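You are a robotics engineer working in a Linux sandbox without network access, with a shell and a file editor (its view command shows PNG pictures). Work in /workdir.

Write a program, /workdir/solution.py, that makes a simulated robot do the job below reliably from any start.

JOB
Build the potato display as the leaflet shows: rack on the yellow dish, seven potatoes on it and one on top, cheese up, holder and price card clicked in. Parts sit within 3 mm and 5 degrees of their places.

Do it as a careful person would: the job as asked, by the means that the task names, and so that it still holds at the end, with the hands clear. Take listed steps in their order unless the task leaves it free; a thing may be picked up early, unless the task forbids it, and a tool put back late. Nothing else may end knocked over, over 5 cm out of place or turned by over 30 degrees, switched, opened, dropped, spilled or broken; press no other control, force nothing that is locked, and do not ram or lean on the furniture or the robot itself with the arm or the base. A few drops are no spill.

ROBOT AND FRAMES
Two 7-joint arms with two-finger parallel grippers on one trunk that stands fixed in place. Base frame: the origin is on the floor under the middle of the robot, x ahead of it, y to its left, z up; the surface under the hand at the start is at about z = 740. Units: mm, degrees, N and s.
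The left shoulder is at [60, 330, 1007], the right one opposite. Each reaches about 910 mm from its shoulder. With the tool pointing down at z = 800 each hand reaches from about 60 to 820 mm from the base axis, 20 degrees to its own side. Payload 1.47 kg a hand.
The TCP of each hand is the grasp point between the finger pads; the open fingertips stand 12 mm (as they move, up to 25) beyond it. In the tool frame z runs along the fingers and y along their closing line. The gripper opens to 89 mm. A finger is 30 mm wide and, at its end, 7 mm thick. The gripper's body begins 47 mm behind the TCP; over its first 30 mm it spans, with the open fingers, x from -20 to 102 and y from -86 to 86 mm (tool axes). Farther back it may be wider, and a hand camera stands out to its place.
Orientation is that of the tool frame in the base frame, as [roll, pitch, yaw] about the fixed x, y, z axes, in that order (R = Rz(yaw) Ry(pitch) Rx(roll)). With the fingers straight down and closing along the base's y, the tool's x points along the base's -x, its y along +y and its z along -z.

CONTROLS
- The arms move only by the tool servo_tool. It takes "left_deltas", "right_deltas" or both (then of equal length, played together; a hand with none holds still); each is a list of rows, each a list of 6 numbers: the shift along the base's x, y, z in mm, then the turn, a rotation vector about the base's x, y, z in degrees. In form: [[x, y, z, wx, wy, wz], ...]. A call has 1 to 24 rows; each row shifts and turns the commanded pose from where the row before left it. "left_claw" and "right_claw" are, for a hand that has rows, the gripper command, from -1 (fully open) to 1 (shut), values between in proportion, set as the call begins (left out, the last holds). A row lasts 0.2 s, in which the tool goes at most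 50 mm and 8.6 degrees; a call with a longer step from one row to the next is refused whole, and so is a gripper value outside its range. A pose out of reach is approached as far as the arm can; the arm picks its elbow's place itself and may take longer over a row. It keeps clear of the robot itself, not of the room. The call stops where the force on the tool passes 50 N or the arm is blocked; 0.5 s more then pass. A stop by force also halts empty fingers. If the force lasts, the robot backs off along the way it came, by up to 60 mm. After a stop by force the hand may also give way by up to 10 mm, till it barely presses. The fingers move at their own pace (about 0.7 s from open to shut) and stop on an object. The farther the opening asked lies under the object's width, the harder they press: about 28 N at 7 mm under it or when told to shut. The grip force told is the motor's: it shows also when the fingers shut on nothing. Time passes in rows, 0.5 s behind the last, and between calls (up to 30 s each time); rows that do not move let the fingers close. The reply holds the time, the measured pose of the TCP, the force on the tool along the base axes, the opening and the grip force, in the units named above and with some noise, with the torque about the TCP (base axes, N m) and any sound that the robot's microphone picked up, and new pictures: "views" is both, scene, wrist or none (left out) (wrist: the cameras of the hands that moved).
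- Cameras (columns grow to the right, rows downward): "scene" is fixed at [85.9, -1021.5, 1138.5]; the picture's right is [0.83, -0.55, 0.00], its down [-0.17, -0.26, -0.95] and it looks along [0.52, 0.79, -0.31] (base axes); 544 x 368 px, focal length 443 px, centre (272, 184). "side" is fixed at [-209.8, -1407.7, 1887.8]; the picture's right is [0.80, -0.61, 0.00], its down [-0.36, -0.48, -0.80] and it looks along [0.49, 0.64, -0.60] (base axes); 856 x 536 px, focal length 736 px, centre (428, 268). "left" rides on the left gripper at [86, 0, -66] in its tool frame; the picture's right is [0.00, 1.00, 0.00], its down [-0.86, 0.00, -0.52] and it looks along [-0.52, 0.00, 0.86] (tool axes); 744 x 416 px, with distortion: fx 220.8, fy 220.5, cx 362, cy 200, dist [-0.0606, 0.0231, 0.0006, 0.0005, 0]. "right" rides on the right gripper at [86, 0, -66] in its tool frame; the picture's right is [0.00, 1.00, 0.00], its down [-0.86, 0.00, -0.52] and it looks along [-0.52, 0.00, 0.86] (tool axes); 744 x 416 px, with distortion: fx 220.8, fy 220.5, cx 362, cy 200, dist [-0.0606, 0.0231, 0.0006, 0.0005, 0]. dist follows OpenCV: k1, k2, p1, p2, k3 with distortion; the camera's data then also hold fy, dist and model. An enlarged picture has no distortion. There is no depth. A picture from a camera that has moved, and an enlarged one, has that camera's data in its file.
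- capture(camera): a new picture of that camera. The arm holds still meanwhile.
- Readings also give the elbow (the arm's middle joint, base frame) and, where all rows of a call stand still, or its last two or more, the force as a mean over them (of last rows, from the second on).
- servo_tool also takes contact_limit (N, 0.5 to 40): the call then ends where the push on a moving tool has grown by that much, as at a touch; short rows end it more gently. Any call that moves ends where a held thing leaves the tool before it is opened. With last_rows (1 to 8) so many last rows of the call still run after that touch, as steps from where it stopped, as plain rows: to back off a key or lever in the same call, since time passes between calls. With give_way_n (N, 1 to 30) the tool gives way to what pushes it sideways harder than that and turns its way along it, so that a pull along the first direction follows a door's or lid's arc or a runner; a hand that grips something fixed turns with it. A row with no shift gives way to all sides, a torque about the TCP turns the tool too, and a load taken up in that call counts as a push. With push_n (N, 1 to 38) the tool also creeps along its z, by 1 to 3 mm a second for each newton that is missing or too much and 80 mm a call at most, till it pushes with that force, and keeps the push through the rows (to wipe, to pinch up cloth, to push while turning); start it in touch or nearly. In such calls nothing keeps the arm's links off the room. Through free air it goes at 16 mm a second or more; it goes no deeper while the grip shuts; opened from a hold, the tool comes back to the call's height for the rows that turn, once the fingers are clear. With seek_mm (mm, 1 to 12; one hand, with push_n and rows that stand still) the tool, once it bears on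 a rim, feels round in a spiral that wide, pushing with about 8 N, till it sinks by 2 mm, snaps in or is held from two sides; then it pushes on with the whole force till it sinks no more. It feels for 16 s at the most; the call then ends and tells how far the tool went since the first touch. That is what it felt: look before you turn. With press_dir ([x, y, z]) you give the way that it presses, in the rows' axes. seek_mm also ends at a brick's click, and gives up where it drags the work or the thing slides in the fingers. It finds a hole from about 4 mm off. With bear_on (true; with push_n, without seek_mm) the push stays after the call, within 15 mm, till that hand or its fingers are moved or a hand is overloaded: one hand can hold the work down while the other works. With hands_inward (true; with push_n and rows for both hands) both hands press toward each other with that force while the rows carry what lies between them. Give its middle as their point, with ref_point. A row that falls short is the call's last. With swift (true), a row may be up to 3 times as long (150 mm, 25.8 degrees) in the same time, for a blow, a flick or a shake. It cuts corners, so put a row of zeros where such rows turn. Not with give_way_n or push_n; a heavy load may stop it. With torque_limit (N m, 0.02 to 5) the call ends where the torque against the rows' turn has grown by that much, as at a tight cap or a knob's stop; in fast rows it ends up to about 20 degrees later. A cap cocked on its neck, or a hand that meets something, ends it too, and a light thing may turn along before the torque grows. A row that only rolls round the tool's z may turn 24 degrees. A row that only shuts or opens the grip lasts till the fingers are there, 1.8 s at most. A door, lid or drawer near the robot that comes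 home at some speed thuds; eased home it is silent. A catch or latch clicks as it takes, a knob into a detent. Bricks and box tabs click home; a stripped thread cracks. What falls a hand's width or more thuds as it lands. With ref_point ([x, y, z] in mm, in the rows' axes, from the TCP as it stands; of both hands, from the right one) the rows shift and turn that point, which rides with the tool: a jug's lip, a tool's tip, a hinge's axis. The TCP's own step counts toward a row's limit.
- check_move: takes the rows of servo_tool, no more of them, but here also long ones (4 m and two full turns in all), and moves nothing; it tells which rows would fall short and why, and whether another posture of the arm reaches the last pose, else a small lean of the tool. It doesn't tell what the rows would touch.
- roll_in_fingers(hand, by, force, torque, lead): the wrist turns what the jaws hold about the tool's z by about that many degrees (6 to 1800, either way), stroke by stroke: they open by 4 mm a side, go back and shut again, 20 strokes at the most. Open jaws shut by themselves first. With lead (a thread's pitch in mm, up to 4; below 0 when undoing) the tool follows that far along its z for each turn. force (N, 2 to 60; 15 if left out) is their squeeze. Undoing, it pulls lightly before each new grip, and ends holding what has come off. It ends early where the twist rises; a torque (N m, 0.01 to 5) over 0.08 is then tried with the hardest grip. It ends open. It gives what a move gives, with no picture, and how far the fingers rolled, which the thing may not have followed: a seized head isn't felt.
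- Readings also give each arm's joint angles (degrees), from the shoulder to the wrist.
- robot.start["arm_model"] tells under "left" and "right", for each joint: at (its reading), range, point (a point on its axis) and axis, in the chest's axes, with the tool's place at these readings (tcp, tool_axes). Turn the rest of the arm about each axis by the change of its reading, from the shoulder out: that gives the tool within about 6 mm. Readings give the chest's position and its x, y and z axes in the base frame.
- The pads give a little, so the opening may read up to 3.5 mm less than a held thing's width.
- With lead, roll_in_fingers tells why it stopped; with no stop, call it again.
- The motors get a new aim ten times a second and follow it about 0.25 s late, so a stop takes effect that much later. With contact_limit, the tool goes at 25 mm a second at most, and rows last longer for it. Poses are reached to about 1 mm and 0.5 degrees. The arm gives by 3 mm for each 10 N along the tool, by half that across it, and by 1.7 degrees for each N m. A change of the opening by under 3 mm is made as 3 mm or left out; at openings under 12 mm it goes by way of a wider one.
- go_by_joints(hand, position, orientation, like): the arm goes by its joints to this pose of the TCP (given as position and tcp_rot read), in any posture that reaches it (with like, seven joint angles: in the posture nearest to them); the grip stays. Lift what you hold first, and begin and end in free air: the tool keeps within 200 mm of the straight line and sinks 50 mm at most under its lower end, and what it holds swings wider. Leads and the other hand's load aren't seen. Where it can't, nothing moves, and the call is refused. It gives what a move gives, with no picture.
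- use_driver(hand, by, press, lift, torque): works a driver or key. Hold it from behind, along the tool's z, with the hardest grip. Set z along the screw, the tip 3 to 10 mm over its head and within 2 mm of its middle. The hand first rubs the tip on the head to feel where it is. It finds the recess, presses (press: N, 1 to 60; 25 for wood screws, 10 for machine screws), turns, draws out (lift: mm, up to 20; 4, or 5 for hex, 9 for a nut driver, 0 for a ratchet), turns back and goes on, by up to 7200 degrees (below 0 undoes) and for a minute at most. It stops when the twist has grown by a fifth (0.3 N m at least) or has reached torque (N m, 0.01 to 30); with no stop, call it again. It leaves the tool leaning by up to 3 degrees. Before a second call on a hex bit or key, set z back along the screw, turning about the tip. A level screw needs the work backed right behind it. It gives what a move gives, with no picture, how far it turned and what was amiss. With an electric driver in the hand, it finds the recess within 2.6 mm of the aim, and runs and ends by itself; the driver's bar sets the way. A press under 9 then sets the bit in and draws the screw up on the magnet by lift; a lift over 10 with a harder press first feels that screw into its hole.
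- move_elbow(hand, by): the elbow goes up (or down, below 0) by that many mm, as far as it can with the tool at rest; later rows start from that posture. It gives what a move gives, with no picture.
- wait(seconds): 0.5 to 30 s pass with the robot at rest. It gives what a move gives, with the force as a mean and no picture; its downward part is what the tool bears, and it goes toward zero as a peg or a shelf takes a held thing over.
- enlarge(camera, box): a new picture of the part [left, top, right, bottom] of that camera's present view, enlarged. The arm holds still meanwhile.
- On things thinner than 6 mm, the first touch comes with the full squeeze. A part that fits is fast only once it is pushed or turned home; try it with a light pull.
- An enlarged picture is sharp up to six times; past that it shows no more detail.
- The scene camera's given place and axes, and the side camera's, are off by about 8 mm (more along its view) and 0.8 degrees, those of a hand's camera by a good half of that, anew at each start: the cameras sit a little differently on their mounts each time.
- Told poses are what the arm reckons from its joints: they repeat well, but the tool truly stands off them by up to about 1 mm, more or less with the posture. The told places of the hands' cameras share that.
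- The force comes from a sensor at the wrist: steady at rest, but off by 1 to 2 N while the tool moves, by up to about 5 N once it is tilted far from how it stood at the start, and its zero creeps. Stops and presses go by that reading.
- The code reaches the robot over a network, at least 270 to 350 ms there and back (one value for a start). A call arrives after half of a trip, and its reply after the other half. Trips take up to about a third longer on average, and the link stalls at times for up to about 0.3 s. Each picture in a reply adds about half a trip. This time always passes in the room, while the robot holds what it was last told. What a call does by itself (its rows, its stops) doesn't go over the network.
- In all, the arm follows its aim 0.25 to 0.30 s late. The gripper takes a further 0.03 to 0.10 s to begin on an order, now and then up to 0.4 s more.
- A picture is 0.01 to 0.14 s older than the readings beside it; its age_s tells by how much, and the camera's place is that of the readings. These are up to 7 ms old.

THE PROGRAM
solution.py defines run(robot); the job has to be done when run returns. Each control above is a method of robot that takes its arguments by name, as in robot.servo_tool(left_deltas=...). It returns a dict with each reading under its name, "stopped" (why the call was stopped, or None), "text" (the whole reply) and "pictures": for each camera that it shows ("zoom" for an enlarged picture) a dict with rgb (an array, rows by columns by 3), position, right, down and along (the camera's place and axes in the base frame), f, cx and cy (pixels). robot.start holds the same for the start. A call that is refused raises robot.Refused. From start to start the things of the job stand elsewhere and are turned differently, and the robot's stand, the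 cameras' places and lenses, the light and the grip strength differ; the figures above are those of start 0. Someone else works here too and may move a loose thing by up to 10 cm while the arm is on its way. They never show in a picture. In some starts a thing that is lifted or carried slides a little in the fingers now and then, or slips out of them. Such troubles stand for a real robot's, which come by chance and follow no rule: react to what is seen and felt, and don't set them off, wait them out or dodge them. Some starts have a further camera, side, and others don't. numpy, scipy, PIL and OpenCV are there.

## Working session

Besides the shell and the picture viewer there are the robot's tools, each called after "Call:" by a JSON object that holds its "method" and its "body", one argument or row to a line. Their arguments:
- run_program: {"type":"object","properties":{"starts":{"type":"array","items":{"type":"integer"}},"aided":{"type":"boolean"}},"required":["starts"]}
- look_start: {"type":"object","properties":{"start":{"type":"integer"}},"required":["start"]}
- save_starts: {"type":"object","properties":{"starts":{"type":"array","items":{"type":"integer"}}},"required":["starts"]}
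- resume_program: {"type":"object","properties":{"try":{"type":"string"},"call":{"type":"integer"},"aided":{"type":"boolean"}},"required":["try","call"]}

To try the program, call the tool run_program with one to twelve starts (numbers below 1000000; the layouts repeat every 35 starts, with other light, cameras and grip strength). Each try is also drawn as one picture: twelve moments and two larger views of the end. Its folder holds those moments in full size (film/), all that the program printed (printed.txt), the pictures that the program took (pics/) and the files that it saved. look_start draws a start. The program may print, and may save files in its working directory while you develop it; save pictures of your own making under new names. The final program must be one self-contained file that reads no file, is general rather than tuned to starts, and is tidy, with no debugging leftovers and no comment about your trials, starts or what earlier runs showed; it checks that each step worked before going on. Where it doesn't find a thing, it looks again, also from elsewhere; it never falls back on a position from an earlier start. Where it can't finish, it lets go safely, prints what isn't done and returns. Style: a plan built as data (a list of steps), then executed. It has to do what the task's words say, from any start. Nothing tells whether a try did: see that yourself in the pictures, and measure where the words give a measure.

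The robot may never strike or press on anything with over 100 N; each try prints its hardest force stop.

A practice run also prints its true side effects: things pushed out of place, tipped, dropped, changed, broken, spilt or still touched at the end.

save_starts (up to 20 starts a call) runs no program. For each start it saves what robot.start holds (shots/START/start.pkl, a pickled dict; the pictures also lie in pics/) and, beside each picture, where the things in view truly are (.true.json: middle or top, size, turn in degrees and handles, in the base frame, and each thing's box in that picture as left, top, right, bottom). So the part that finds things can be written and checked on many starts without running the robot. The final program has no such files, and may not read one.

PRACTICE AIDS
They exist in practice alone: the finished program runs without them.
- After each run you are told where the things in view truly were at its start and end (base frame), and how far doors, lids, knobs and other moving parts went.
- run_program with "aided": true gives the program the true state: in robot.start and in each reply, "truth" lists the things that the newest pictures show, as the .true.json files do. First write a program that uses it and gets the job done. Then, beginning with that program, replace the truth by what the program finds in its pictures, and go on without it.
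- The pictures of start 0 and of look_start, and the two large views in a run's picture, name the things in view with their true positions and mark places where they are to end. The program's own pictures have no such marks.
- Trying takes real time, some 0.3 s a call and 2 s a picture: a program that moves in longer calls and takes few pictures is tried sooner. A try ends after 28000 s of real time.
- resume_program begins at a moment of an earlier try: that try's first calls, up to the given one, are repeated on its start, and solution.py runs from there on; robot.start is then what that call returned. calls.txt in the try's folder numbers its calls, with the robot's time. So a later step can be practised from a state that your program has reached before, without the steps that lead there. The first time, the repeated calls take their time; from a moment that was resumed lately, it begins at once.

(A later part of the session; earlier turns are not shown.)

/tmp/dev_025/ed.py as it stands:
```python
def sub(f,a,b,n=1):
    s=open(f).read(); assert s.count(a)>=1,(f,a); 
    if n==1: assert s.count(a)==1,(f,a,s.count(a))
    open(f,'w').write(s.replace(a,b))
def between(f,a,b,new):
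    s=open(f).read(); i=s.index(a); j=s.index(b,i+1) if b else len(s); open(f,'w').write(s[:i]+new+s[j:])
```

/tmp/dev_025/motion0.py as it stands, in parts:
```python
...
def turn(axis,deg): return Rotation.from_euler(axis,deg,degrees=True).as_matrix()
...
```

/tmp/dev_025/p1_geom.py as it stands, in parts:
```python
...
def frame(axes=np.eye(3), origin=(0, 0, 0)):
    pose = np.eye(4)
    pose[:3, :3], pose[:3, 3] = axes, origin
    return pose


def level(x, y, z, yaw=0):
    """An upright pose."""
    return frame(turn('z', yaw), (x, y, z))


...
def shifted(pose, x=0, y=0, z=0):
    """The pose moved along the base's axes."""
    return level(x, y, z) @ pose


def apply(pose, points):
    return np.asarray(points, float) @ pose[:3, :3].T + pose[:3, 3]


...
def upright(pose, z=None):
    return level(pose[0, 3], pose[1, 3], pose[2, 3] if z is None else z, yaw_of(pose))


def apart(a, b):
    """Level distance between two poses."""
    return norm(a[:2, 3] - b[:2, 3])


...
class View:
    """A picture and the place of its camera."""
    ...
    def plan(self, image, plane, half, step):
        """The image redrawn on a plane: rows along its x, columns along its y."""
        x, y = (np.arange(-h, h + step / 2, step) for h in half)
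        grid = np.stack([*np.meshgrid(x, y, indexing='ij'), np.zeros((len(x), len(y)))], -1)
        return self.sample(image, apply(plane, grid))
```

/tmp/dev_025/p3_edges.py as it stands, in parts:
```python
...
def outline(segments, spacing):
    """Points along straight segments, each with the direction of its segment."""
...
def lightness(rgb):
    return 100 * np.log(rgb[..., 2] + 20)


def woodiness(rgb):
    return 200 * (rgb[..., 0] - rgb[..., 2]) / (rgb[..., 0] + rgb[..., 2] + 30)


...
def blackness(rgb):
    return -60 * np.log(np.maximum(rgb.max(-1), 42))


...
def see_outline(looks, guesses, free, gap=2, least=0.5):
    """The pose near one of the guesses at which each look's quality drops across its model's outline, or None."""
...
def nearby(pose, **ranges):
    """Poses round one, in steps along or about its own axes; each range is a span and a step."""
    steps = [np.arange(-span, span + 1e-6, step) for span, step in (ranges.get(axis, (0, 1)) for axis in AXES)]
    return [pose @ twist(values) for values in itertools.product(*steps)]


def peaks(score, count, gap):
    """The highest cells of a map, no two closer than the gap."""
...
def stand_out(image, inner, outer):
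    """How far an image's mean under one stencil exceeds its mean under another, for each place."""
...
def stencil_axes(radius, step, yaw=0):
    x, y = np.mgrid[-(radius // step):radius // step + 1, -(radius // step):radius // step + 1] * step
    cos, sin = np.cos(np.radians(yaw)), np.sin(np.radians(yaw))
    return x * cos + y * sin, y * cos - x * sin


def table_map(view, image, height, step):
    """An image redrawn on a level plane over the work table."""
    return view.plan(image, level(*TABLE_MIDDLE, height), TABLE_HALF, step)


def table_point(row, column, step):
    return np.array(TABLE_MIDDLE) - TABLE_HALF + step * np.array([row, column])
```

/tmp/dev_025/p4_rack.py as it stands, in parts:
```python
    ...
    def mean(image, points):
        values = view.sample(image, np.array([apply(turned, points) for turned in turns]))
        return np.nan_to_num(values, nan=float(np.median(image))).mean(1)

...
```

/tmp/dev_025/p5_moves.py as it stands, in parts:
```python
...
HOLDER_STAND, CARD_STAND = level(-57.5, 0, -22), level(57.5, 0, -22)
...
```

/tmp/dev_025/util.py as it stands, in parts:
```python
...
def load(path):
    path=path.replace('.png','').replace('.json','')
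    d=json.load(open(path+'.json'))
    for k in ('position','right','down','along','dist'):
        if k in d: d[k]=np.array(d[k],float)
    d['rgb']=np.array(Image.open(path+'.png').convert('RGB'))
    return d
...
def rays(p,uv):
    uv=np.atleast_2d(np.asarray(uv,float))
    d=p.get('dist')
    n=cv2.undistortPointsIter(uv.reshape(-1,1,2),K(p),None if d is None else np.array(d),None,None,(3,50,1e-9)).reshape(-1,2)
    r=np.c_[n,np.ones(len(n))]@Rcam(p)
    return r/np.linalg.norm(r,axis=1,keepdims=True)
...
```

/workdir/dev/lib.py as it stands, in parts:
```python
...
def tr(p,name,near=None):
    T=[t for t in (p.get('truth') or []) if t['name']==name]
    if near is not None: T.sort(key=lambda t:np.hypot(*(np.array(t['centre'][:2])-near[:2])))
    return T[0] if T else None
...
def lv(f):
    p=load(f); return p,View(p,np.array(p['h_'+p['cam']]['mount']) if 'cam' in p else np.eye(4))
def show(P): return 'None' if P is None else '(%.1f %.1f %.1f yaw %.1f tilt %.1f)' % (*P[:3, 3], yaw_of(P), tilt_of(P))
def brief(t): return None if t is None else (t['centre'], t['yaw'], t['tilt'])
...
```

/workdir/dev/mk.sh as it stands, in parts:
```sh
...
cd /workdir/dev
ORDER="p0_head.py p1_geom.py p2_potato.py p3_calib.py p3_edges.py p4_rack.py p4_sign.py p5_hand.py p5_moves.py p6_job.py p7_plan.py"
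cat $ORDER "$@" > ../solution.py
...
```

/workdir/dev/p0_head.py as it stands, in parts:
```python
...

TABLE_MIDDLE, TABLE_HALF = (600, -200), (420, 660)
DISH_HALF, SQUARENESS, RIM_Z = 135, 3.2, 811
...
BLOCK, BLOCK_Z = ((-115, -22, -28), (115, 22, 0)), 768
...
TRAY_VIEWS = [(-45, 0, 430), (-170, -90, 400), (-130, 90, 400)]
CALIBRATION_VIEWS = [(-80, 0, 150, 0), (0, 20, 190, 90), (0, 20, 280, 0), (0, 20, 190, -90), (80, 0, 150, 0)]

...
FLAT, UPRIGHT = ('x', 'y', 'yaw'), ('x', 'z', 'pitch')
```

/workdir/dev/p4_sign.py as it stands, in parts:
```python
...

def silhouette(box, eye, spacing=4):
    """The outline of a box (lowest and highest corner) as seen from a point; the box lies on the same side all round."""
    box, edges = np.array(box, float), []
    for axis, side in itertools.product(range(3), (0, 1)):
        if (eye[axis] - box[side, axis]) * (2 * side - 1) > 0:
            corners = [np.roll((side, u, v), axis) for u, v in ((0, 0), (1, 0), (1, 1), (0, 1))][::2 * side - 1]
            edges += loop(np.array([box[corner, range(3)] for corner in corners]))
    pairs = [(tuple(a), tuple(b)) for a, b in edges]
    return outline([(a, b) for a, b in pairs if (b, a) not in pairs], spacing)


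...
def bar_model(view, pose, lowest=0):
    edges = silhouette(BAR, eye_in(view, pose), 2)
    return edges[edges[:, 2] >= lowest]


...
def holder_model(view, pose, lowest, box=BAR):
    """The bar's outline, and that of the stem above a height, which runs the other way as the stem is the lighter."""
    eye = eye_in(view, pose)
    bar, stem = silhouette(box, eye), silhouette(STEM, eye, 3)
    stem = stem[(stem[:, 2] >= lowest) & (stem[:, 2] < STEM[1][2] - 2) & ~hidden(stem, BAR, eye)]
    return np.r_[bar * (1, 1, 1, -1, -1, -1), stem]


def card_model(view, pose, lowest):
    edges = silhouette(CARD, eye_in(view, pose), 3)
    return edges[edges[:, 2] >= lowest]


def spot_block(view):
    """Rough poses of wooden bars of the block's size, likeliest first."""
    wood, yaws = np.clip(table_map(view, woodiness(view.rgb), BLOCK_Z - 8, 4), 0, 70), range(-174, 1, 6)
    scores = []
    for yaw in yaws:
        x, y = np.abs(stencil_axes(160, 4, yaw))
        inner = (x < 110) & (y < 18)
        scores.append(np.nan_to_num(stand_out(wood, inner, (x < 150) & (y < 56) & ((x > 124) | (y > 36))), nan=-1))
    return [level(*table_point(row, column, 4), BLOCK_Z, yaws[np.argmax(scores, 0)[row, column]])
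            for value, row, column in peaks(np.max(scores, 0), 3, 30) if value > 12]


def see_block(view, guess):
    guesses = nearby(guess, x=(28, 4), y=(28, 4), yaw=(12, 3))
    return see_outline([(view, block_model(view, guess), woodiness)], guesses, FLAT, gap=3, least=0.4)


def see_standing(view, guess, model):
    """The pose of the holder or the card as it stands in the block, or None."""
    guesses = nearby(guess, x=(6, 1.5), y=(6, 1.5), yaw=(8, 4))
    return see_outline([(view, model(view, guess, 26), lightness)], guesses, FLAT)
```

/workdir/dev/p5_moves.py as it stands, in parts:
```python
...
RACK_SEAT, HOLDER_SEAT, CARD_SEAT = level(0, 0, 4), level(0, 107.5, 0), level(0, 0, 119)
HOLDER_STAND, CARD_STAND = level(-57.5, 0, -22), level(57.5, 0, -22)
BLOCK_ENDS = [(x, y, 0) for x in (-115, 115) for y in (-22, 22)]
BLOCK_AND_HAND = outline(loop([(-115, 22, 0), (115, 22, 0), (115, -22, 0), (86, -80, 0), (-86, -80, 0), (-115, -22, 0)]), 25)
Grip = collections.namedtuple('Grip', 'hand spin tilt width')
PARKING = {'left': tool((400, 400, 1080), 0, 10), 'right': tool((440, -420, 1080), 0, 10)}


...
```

```bash
cd /workdir/dev; cat p4_rack.py | sed -n 1,200p | grep -n "def beyond_rim" -A8; cat > /tmp/e.py <<'EOF'
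from ed import *
between('p4_sign.py', "def spot_block(view):", "def see_block(", '''def spot_bars(view, image, half, height):
    """Rough poses of oblongs of that half length and width which stand out in an image, likeliest first."""
    image, yaws, scores = table_map(view, image, height - half[1] / 3, 4), range(-174, 1, 6), []
    for yaw in yaws:
        x, y = np.abs(stencil_axes(160, 4, yaw)) - np.reshape(half, (2, 1, 1))
        inner, outer = (x < -5) & (y < -4), (x < 35) & (y < 34) & ((x > 9) | (y > 14))
        scores.append(np.nan_to_num(stand_out(image, inner, outer), nan=-1))
    return [level(*table_point(row, column, 4), height, yaws[np.argmax(scores, 0)[row, column]])
            for value, row, column in peaks(np.max(scores, 0), 8, 30) if value > 12]


def spot_block(view):
    return spot_bars(view, np.clip(woodiness(view.rgb), 0, 70), BLOCK[1][:2], BLOCK_Z)


def beyond_block(block, points):
    """Level distance of points from the block."""
    return norm(np.maximum(np.abs(apply(inv(block), points)[..., :2]) - BLOCK[1][:2], 0), axis=-1)


''')
between('p4_sign.py', "def see_standing(", None, '''def see_standing_holder(view, block):
    guess = block @ HOLDER_STAND
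    guesses = nearby(guess, x=(6, 1.5), y=(6, 1.5), yaw=(8, 4))
    return see_outline([(view, holder_model(view, guess, 26), lightness)], guesses, FLAT)


def see_standing_card(view, block):
    """The card as it stands in its slot, square or askew; or None."""
    guess = block @ CARD_STAND
    looks = [(view, card_model(view, guess, 26), lightness)]
    card = see_outline(looks, nearby(guess, x=(6, 1.5), y=(6, 1.5), yaw=(8, 4)), FLAT, least=0.7)
    if card is None:
        guesses = nearby(guess @ level(0, 0, 50), x=(36, 3), z=(15, 3), pitch=(30, 6))
        card = see_outline(looks, [pose @ level(0, 0, -35) for pose in guesses], ('y',) + UPRIGHT, least=0.7)
    wood, face = (np.median(view.plan(woodiness(view.rgb), plane, (30, 12), 2)) for plane in (
        block @ HOLDER_STAND @ level(0, 0, 22), (guess if card is None else card) @ frame(turn('x', 90), (0, 0, 50))))
    return card if face < wood / 2 else None


# ---------------------------------------------------------------- seeing a fallen holder or card

def spot_holder(view):
    return spot_bars(view, blackness(view.rgb), (48.5, 8), TABLE_Z + 4.5)


def see_lying_holder(view, guess):
    """A level pose at the bar of a holder that lies on the table or on the block; y runs from the tip to the bar."""
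    eye, found = view.pose[:3, 3], []
    for rise, yaw in itertools.product((0, 14, 28), (0, 180)):
        start = shifted(guess, *(eye - guess[:3, 3]) * rise / (eye[2] - guess[2, 3])) @ level(0, 0, 0, yaw)
        guesses = [pose @ HOLDER_LYING for pose in nearby(start, x=(15, 3), y=(15, 3), yaw=(12, 3))]
        model = holder_model(view, start @ HOLDER_LYING, 50)
        holder = see_outline([(view, model[model[:, 2] < 113], lightness), (view, bar_model(view, guesses[0]), blackness)],
                             guesses, AXES, least=0.6)
        found += [] if holder is None else [upright(holder @ inv(HOLDER_LYING))]
    return min(found, key=lambda pose: abs(pose[2, 3] - TABLE_Z - 18), default=None)


def spot_cards(view):
    """Poses of light four-cornered things of the card's size that rest on the table or the block, best fit first."""
    light, fits = cv2.GaussianBlur(lightness(view.rgb), (0, 0), 1), []
    model = np.array([(-45, 35, 0), (45, 35, 0), (45, -35, 0), (-45, -35, 0)], float)
    for rise in (12, 24, 36, 48):
        mask = cv2.morphologyEx((light > np.median(light) + rise).astype(np.uint8), cv2.MORPH_CLOSE, np.ones((5, 5)))
        for hull in map(cv2.convexHull, cv2.findContours(mask, cv2.RETR_LIST, cv2.CHAIN_APPROX_SIMPLE)[0]):
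            corners = cv2.approxPolyDP(hull, 0.04 * cv2.arcLength(hull, True), True)
            if len(corners) == 4 and cv2.contourArea(hull) > 200:
                plain = (view.rays(corners) @ view.pose[:3, :3])[:, :2].copy()
                for points in (model, np.roll(model, 1, 0)):
                    _, turns, shifts, errors = cv2.solvePnPGeneric(points, plain, np.eye(3), None, flags=cv2.SOLVEPNP_IPPE)
                    for spin, shift, error in zip(turns, shifts, errors.ravel()):
                        pose = view.pose @ frame(cv2.Rodrigues(spin)[0], shift.ravel())
                        height = apply(pose, model)[:, 2].min() - TABLE_Z
                        fits.append((error * norm(shift) + 20 * abs(height) / norm(shift), pose))
    return [pose for misfit, pose in sorted(fits, key=lambda fit: fit[0]) if misfit < 4]


def see_lying_card(view, guess):
    """The pose of the middle of a fallen card: z leaves its upper face, and y runs toward its title."""
    for start in [pose for pose in spot_cards(view) if apart(pose, guess) < 90][:4]:
        card = start @ CARD_LYING
        card = see_outline([(view, card_model(view, card, 0), lightness)], [card], AXES, least=0.6)
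        if card is not None:
            ends = [card @ inv(CARD_LYING) @ level(0, 0, 0, yaw) for yaw in (0, 180)]
            return min(ends, key=lambda end: view.plan(lightness(view.rgb), end @ level(0, 26, 0), (25, 3), 0.5).mean())
    return None


def see_corner(view):
    """The table's front right corner; x runs along the right edge and y along the front."""
    edges = outline([((0, 160, 0), (0, 0, 0)), ((0, 0, 0), (80, 0, 0))], 4)
    guesses = nearby(level(CORNER_VIEW[0] - 70, CORNER_VIEW[1] - 90, TABLE_Z), x=(100, 4), y=(130, 4))
    return see_outline([(view, edges, lightness)], guesses, FLAT, gap=3, least=0.6)
''')
sub('p0_head.py', "TABLE_MIDDLE, TABLE_HALF = (600, -200), (420, 660)", "TABLE_MIDDLE, TABLE_HALF, TABLE_Z = (600, -200), (420, 660), 740")
sub('p0_head.py', "CALIBRATION_VIEWS =", "CORNER_VIEW = (300, -640, 1080)\nCALIBRATION_VIEWS =")
sub('p5_moves.py', "HOLDER_STAND, CARD_STAND = level(-57.5, 0, -22), level(57.5, 0, -22)\n", "")
sub('p4_sign.py', "def silhouette(box", """HOLDER_STAND, CARD_STAND = level(-57.5, 0, -22), level(57.5, 0, -22)
HOLDER_LYING = frame(turn('x', -88.5)) @ level(0, 0, -123)
CARD_LYING = frame(turn('x', -90)) @ level(0, 0, -35, 180)


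def silhouette(box""")
EOF
./py /tmp/e.py; cat > /tmp/s.py <<'EOF'
from lib import *
import lib
_fo=fit_outline
SH=[]
def fo(*a):
    r=_fo(*a); SH.append(round(float(r[1]),2)); return r
lib.fit_outline=fo
def sh():
    s=list(SH); SH.clear(); return s
p,v=lv('../runs/027_start53/008_x_rw'); print('corner',show(see_corner(v)),sh())
for f in ['027_start53/001_findblock_rz','027_start53/003_findblock_rz']+[f[8:-5] for f in glob.glob('../runs/023_start73/*findblock_rz.json')]:
    p,v=lv('../runs/'+f); B=see_block(v,np.array(p['job'].get('block',np.eye(4)))) if 'block' in p['job'] else None
    if B is None: continue
    sh(); t=time.time(); c=see_standing_card(v,B); print(f,show(c),sh(),brief(tr(p,'cheese potato price card')),'%.1fs'%(time.time()-t))
for f in sorted(glob.glob('../runs/028_start53/00[4-9]*.json')+glob.glob('../runs/030_start53/00[2-5]*.json')):
    p,v=lv(f); t=time.time(); C=spot_cards(v); T=tr(p,'cheese potato price card')
    print(f[8:],'cards',len(C),[show(c) for c in C[:2]],brief(T),'%.1fs'%(time.time()-t))
    if C and 'rz' in f: print('    ->',show(see_lying_card(v,C[0])),sh())
    if 'rw' in f: t=time.time(); print('   holders',[show(c) for c in spot_holder(v)],brief(tr(p,'card holder')),'%.1fs'%(time.time()-t))
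p,v=lv('../runs/028_start53/005_x_rz'); t=time.time(); print(show(see_lying_holder(v,level(622,-588,744.5,-138))),sh(),time.time()-t)
v=View(load('../runs/026_start148/pics/712_zoom')); C=spot_cards(v); print([show(c) for c in C[:3]]); print(show(see_lying_card(v,C[0])),sh())
EOF
./py /tmp/s.py
```

```text
23:def beyond_rim(dish, points):
24-    """About how far outside the dish's rim each point lies."""
25-    local = np.abs(apply(inv(dish), points)[..., :2])
26-    return (local ** SQUARENESS).sum(-1) ** (1 / SQUARENESS) - DISH_HALF
27-
28-
29-def spot_dish(view):
30-    """Rough poses of large white things in a wide picture, likeliest first."""
31-    radius = np.hypot(*stencil_axes(200, 8))
corner (196.8 -797.9 740.0 yaw -0.3 tilt 0.0) [0.7]
027_start53/001_findblock_rz (744.8 -537.0 746.0 yaw -121.4 tilt 0.0) [1.0] ([745.0, -538.0, 781.0], -121.0, 0) 0.0s
027_start53/003_findblock_rz (760.4 -511.0 754.5 yaw -121.6 tilt 19.5) [0.51, 0.95] ([753.0, -521.0, 795.0], -121.0, 21) 0.2s
023_start73/139_findblock_rz None [0.42, 0.66] ([947.0, -431.0, 741.0], -13.0, 90) 0.2s
023_start73/030_findblock_rz (771.8 -490.5 746.0 yaw -121.2 tilt 0.0) [1.0] ([771.0, -491.0, 781.0], -121.0, 0) 0.0s
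023_start73/127_findblock_rz (771.9 -490.6 746.0 yaw -121.2 tilt 0.0) [1.0] ([771.0, -491.0, 781.0], -121.0, 0) 0.0s
023_start73/129_findblock_rz (772.1 -490.5 746.0 yaw -121.2 tilt 0.0) [1.0] ([771.0, -491.0, 781.0], -121.0, 0) 0.0s
023_start73/152_findblock_rz None [0.54, 0.64] ([947.0, -431.0, 741.0], -13.0, 90) 0.2s
023_start73/146_findblock_rz None [0.58, 0.64] ([947.0, -431.0, 741.0], -13.0, 90) 0.2s
023_start73/141_findblock_rz None [0.54, 0.66] ([947.0, -431.0, 741.0], -13.0, 90) 0.2s
023_start73/153_findblock_rz None [0.49, 0.68] ([947.0, -431.0, 741.0], -13.0, 90) 0.2s
023_start73/144_findblock_rz None [0.49, 0.63] ([947.0, -431.0, 741.0], -13.0, 90) 0.2s
023_start73/136_findblock_rz (771.9 -490.9 746.0 yaw -121.2 tilt 0.0) [1.0] ([771.0, -491.0, 781.0], -121.0, 0) 0.0s
023_start73/149_findblock_rz None [0.53, 0.66] ([947.0, -431.0, 741.0], -13.0, 90) 0.2s
028_start53/004_x_rw.json cards 6 ['(750.4 -543.7 775.8 yaw -123.7 tilt 99.5)', '(751.6 -546.1 771.1 yaw -121.5 tilt 102.0)'] ([745.0, -538.0, 781.0], -121.0, 0) 0.0s
   holders ['(772.0 -800.0 744.5 yaw 0.0 tilt 0.0)', '(652.0 -800.0 744.5 yaw 0.0 tilt 0.0)', '(532.0 -800.0 744.5 yaw 0.0 tilt 0.0)', '(892.0 -800.0 744.5 yaw 0.0 tilt 0.0)', '(400.0 128.0 744.5 yaw -96.0 tilt 0.0)', '(544.0 -256.0 744.5 yaw -162.0 tilt 0.0)', '(280.0 28.0 744.5 yaw -120.0 tilt 0.0)', '(660.0 156.0 744.5 yaw -6.0 tilt 0.0)'] ([587.0, -542.0, 743.0], -142.0, 89) 0.4s
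028_start53/005_x_rz.json cards 2 ['(607.7 -369.4 765.9 yaw 142.5 tilt 50.4)', '(611.9 -390.6 804.3 yaw -117.3 tilt 53.7)'] ([745.0, -538.0, 781.0], -121.0, 0) 0.0s
    -> None [0.31, 0.52]
028_start53/006_x_rw.json cards 22 ['(515.7 -624.3 744.8 yaw 90.5 tilt 2.8)', '(510.7 -638.6 715.7 yaw 91.8 tilt 4.9)'] ([516.0, -626.0, 741.0], -89.0, 90) 0.0s
   holders ['(188.0 368.0 744.5 yaw -90.0 tilt 0.0)', '(652.0 -800.0 744.5 yaw 0.0 tilt 0.0)', '(192.0 232.0 744.5 yaw -90.0 tilt 0.0)', '(856.0 -800.0 744.5 yaw 0.0 tilt 0.0)', '(620.0 -588.0 744.5 yaw -138.0 tilt 0.0)', '(448.0 160.0 744.5 yaw 0.0 tilt 0.0)', '(380.0 -800.0 744.5 yaw 0.0 tilt 0.0)', '(528.0 -800.0 744.5 yaw 0.0 tilt 0.0)'] ([587.0, -542.0, 743.0], -142.0, 89) 0.4s
028_start53/007_x_rz.json cards 9 ['(515.3 -624.5 741.6 yaw 91.0 tilt 0.7)', '(515.0 -624.6 740.5 yaw 90.8 tilt 2.3)'] ([516.0, -626.0, 741.0], -89.0, 90) 0.0s
    -> (515.6 -624.8 741.5 yaw -88.8 tilt 1.0) [1.0]
028_start53/008_x_rz.json cards 7 ['(442.0 -668.6 740.6 yaw 128.0 tilt 0.5)', '(441.5 -668.4 738.5 yaw 127.6 tilt 0.6)'] ([443.0, -670.0, 741.0], -52.0, 90) 0.0s
    -> (442.3 -668.9 740.9 yaw -51.8 tilt 0.3) [1.0]
028_start53/009_x_rz.json cards 7 ['(487.1 -673.3 739.9 yaw 127.8 tilt 1.0)', '(485.9 -673.1 736.6 yaw 128.0 tilt 0.7)'] ([488.0, -674.0, 741.0], -52.0, 90) 0.0s
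    -> (487.5 -673.1 740.8 yaw -51.8 tilt 0.6) [1.0]
030_start53/002_x_rw.json cards 19 ['(603.2 -596.9 740.2 yaw -101.1 tilt 2.5)', '(604.1 -607.5 718.2 yaw -102.5 tilt 4.2)'] ([604.0, -597.0, 741.0], -101.0, 90) 0.0s
   holders ['(188.0 368.0 744.5 yaw -90.0 tilt 0.0)', '(188.0 208.0 744.5 yaw -90.0 tilt 0.0)', '(192.0 -400.0 744.5 yaw -90.0 tilt 0.0)', '(444.0 160.0 744.5 yaw 0.0 tilt 0.0)', '(876.0 -464.0 744.5 yaw -120.0 tilt 0.0)', '(632.0 -800.0 744.5 yaw 0.0 tilt 0.0)', '(376.0 -800.0 744.5 yaw 0.0 tilt 0.0)', '(832.0 -800.0 744.5 yaw 0.0 tilt 0.0)'] ([804.0, -439.0, 811.0], -121.0, 1) 0.4s
030_start53/003_x_rz.json cards 6 ['(603.0 -596.1 740.4 yaw -101.4 tilt 1.3)', '(602.6 -595.9 735.1 yaw -101.4 tilt 1.5)'] ([604.0, -597.0, 741.0], -101.0, 90) 0.0s
    -> (603.5 -596.0 741.7 yaw 78.7 tilt 0.1) [1.0]
030_start53/004_x_rz.json cards 6 ['(529.4 -592.6 740.8 yaw -101.2 tilt 1.0)', '(529.0 -592.7 737.6 yaw -101.0 tilt 1.2)'] ([530.0, -593.0, 741.0], -101.0, 90) 0.0s
    -> (529.8 -592.7 741.3 yaw 79.1 tilt 0.7) [1.0]
030_start53/005_x_rz.json cards 8 ['(537.7 -648.9 741.7 yaw -100.6 tilt 0.8)', '(537.4 -648.7 739.6 yaw -100.3 tilt 1.7)'] ([538.0, -650.0, 741.0], -100.0, 90) 0.0s
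    -> (537.8 -649.0 741.5 yaw 79.6 tilt 0.1) [1.0]
(622.6 -586.8 744.1 yaw 38.2 tilt 0.0) [1.0, 0.75, 1.0, 0.75, 1.0, 0.75] 0.7519803047180176
['(765.7 -555.2 756.9 yaw -115.1 tilt 25.3)', '(768.0 -556.5 750.6 yaw -115.4 tilt 25.4)', '(767.9 -556.5 751.4 yaw -114.8 tilt 24.7)']
(764.3 -554.7 759.4 yaw -115.3 tilt 25.6) [1.0]
```

```bash
cd /workdir/dev; ls; cat mk.sh; wc -l p*.py; cat p0_head.py p1_geom.py
```

```text
align.py
base0.py
bundle.npz
bundle.py
dbg.py
e1.py
e2.py
e3.py
e4.py
e5.py
e6.py
e7.py
e8.py
ed.py
hist.py
kin.py
leaf.py
leafH0.npy
leaf_rect.png
lib.py
mk.sh
model.npy
motion0.py
p0_head.py
p1_geom.py
p2_potato.py
p3_calib.py
p3_edges.py
p4_rack.py
p4_sign.py
p5_hand.py
p5_moves.py
p6_job.py
p7_plan.py
py
reach.py
rep.py
res.sh
specks.txt
spk.py
t2.py
t3.py
t4.py
t5.py
t6.py
t7.py
t8.py
t9.py
t_geo.py
t_plan.py
t_pot.py
t_rack.py
t_rack2.py
t_sign.py
util.py
#!/bin/sh
cd /workdir/dev
ORDER="p0_head.py p1_geom.py p2_potato.py p3_calib.py p3_edges.py p4_rack.py p4_sign.py p5_hand.py p5_moves.py p6_job.py p7_plan.py"
cat $ORDER "$@" > ../solution.py
python3 -m pyflakes ../solution.py 2>/dev/null | head; python3 -c "import ast;ast.parse(open('../solution.py').read())"; wc -l ../solution.py
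   59 p0_head.py
  108 p1_geom.py
  120 p2_potato.py
   12 p3_calib.py
  148 p3_edges.py
  123 p4_rack.py
  157 p4_sign.py
  226 p5_hand.py
   87 p5_moves.py
  668 p6_job.py
   49 p7_plan.py
 1757 total
import collections
import contextlib
import itertools

import cv2
import numpy as np
from numpy.linalg import inv, norm
from scipy.ndimage import gaussian_filter1d
from scipy.optimize import least_squares
from scipy.spatial import cKDTree
from scipy.spatial.transform import Rotation

SPECKS = np.array([
    (-29.10, -10.43, 1.13), (-26.98, 4.61, -0.56), (-26.58, 1.42, -0.73), (-25.06, 10.02, -0.39),
    (-23.79, -14.21, -0.33), (-22.75, 10.89, -1.10), (-19.91, 16.21, 0.17), (-19.79, -10.53, -1.53),
    (-17.23, 1.25, -0.74), (-15.44, -18.29, -0.93), (-14.97, 5.33, -0.46), (-12.78, 13.59, -1.05),
    (-11.20, -21.28, 0.15), (-11.20, 17.04, 0.01), (-10.70, 3.22, -0.03), (-6.97, 11.25, -0.71),
    (-6.20, 7.87, 0.52), (-5.82, -12.51, -0.35), (-5.22, 12.42, -0.90), (-4.94, -7.53, 0.06),
    (-4.85, 10.79, -0.65), (-2.39, 18.46, -0.55), (-0.99, 16.00, -1.09), (-0.22, 13.31, -0.98),
    (3.14, -12.67, 0.07), (5.49, 18.26, -0.58), (6.74, -20.35, 0.75), (8.40, -6.05, 0.48),
    (10.96, 1.68, 0.94), (11.10, -1.01, 0.80), (11.66, -9.02, 0.01), (13.59, 11.51, -0.50),
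    (15.22, -5.07, 0.64), (15.99, 2.47, 0.85), (18.25, 7.62, 0.10), (18.57, -6.66, 0.48),
    (20.98, -9.88, 1.74), (23.60, -6.00, 1.64), (27.82, 0.50, 1.50),
])

POTATO_GRIP, POTATO_HALF, POTATO_Z = (-0.7, -1.6, -5), (33.5, 26.5), 785
FREE_SPOTS = [*itertools.product((-88, -44, 0), (-75, -37, 0, 37)), *itertools.product((-215, -265), (-60, -20, -100, 20, -140, 60))]
PLACES = {'back right': (48, 70, 40.5), 'back left': (-48, 70, 40.5), 'right': (77, 0, 40.5), 'middle': (0, 0, 40.5),
          'left': (-77, 0, 40.5), 'front right': (48, -70, 40.5), 'front left': (-48, -70, 40.5), 'top': (0, 0, 80.5)}

TABLE_MIDDLE, TABLE_HALF, TABLE_Z = (600, -200), (420, 660), 740
DISH_HALF, SQUARENESS, RIM_Z = 135, 3.2, 811
RACK_HALF, PITCH, RACK_Z = 117.5, 235 / 19, 760
SOCKET = np.array([0, 108, 24])
BLOCK, BLOCK_Z = ((-115, -22, -28), (115, 22, 0)), 768
BAR = (-48.5, -4.5, 115), (48.5, 4.5, 131)
BAR_FRONT = (-48.5, -4.5, 115), (48.5, -1, 131)
STEM = (-6, -1.5, 0), (6, 1.5, 115)
CARD = (-45, -1, 0), (45, 1, 70)

SHOULDERS = {'left': (60, 330, 1007), 'right': (60, -330, 1007)}
WRIST = (76, 247)
HAND_BALLS = [(0, 55, -55, 32), (0, -55, -55, 32), (0, 0, -70, 40), (86, 0, -66, 25), (-35, 0, -115, 32),
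              (0, 0, -150, 42), (0, 0, -200, 42), (0, 0, -260, 45)]
CAMERA_CORNERS = [(102, -25, -47), (102, 25, -47)]
RACK_BALLS = [(117, 0, 15, 22), (-117, 0, 15, 22), (0, 108, 15, 12)]
SIGN_BALLS = [(x, 108, z, 8) for x in (-45, 0, 45) for z in (120, 155, 185)]
REACH, EASY_REACH = 630, 555
OPEN = 88.7
HOOK_REACH = 112
ATTEMPTS = 6
VIEWPOINTS = [((600, -380, 1220), 26), ((680, -400, 1200), 15), ((580, -540, 1160), 10), ((620, -200, 1200), 20)]
LOOKOUTS = [(540, 150, 1130), (600, 60, 1100), (480, 260, 1130)]
TRAY_VIEWS = [(-45, 0, 430), (-170, -90, 400), (-130, 90, 400)]
CORNER_VIEW = (300, -640, 1080)
CALIBRATION_VIEWS = [(-80, 0, 150, 0), (0, 20, 190, 90), (0, 20, 280, 0), (0, 20, 190, -90), (80, 0, 150, 0)]

AXES = ('x', 'y', 'z', 'roll', 'pitch', 'yaw')
FLAT, UPRIGHT = ('x', 'y', 'yaw'), ('x', 'z', 'pitch')


# ---------------------------------------------------------------- geometry

def turn(axis, degrees):
    return cv2.Rodrigues(np.radians(degrees) * np.eye(3)['xyz'.index(axis)])[0]


def frame(axes=np.eye(3), origin=(0, 0, 0)):
    pose = np.eye(4)
    pose[:3, :3], pose[:3, 3] = axes, origin
    return pose


def level(x, y, z, yaw=0):
    """An upright pose."""
    return frame(turn('z', yaw), (x, y, z))


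def twist(values):
    """The pose given by three shifts and a rotation vector."""
    return frame(Rotation.from_rotvec(values[3:], degrees=True).as_matrix(), values[:3])


def shifted(pose, x=0, y=0, z=0):
    """The pose moved along the base's axes."""
    return level(x, y, z) @ pose


def apply(pose, points):
    return np.asarray(points, float) @ pose[:3, :3].T + pose[:3, 3]


def wrap(angle, period=360):
    return (angle + period / 2) % period - period / 2


def yaw_of(pose):
    return np.degrees(np.arctan2(pose[1, 0] - pose[0, 1], pose[0, 0] + pose[1, 1]))


def tilt_of(pose):
    return np.degrees(np.arccos(np.clip(pose[2, 2], -1, 1)))


def upright(pose, z=None):
    return level(pose[0, 3], pose[1, 3], pose[2, 3] if z is None else z, yaw_of(pose))


def apart(a, b):
    """Level distance between two poses."""
    return norm(a[:2, 3] - b[:2, 3])


def angle_between(a, b):
    return np.degrees(Rotation.from_matrix(a[:3, :3].T @ b[:3, :3]).magnitude())


def line(start, end, count):
    return np.linspace(start, end, count)


class View:
    """A picture and the place of its camera."""

    def __init__(self, picture, mount=np.eye(4)):
        self.rgb = np.asarray(picture['rgb'])[..., :3].astype(np.float32)
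        axes = np.array([picture['right'], picture['down'], picture['along']], float).T
        self.told = frame(Rotation.from_matrix(axes).as_matrix(), picture['position'])
        self.pose = self.told @ mount
        self.focal = np.array([picture['f'], picture.get('fy') or picture['f']], float)
        self.centre = np.array([picture['cx'], picture['cy']], float) - 0.5
        self.lens = np.zeros(5) if picture.get('dist') is None else np.array(picture['dist'], float)

    def project(self, points, camera=None):
        local = apply(inv(self.pose if camera is None else camera), points)
        depth = np.maximum(local[..., 2], 1e-3)
        x, y = np.clip(local[..., 0] / depth, -9, 9), np.clip(local[..., 1] / depth, -9, 9)
        k1, k2, p1, p2, k3 = self.lens
        r2 = x * x + y * y
        gain = 1 + r2 * (k1 + r2 * (k2 + r2 * k3))
        bent = [x * gain + 2 * p1 * x * y + p2 * (r2 + 2 * x * x), y * gain + p1 * (r2 + 2 * y * y) + 2 * p2 * x * y]
        return np.stack(bent, -1) * self.focal + self.centre

    def rays(self, pixels):
        plain = ((np.asarray(pixels, float) - self.centre) / self.focal).reshape(-1, 1, 2)
        plain = cv2.undistortPointsIter(plain, np.eye(3), self.lens, None, None, (3, 30, 1e-8))
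        return np.c_[plain.reshape(-1, 2), np.ones(len(plain))] @ self.pose[:3, :3].T

    def on_plane(self, rays, plane):
        """Where rays from the camera meet the x-y plane of a pose, in that pose's axes."""
        eye, rays = apply(inv(plane), self.pose[:3, 3]), rays @ plane[:3, :3]
        return eye[:2] - rays[:, :2] * eye[2] / rays[:, 2:]

    def scale(self, point):
        """Pixels to the millimetre at a point."""
        return self.focal[0] / max(apply(inv(self.pose), point)[2], 20)

    def sample(self, image, points):
        """The image's values at a 2-D array of points; NaN outside the picture."""
        pixels = np.clip(self.project(points), -9, 9999).astype(np.float32)
        return cv2.remap(image.astype(np.float32), pixels, None, cv2.INTER_LINEAR, borderValue=(np.nan,) * 4)

    def plan(self, image, plane, half, step):
        """The image redrawn on a plane: rows along its x, columns along its y."""
        x, y = (np.arange(-h, h + step / 2, step) for h in half)
        grid = np.stack([*np.meshgrid(x, y, indexing='ij'), np.zeros((len(x), len(y)))], -1)
        return self.sample(image, apply(plane, grid))
```

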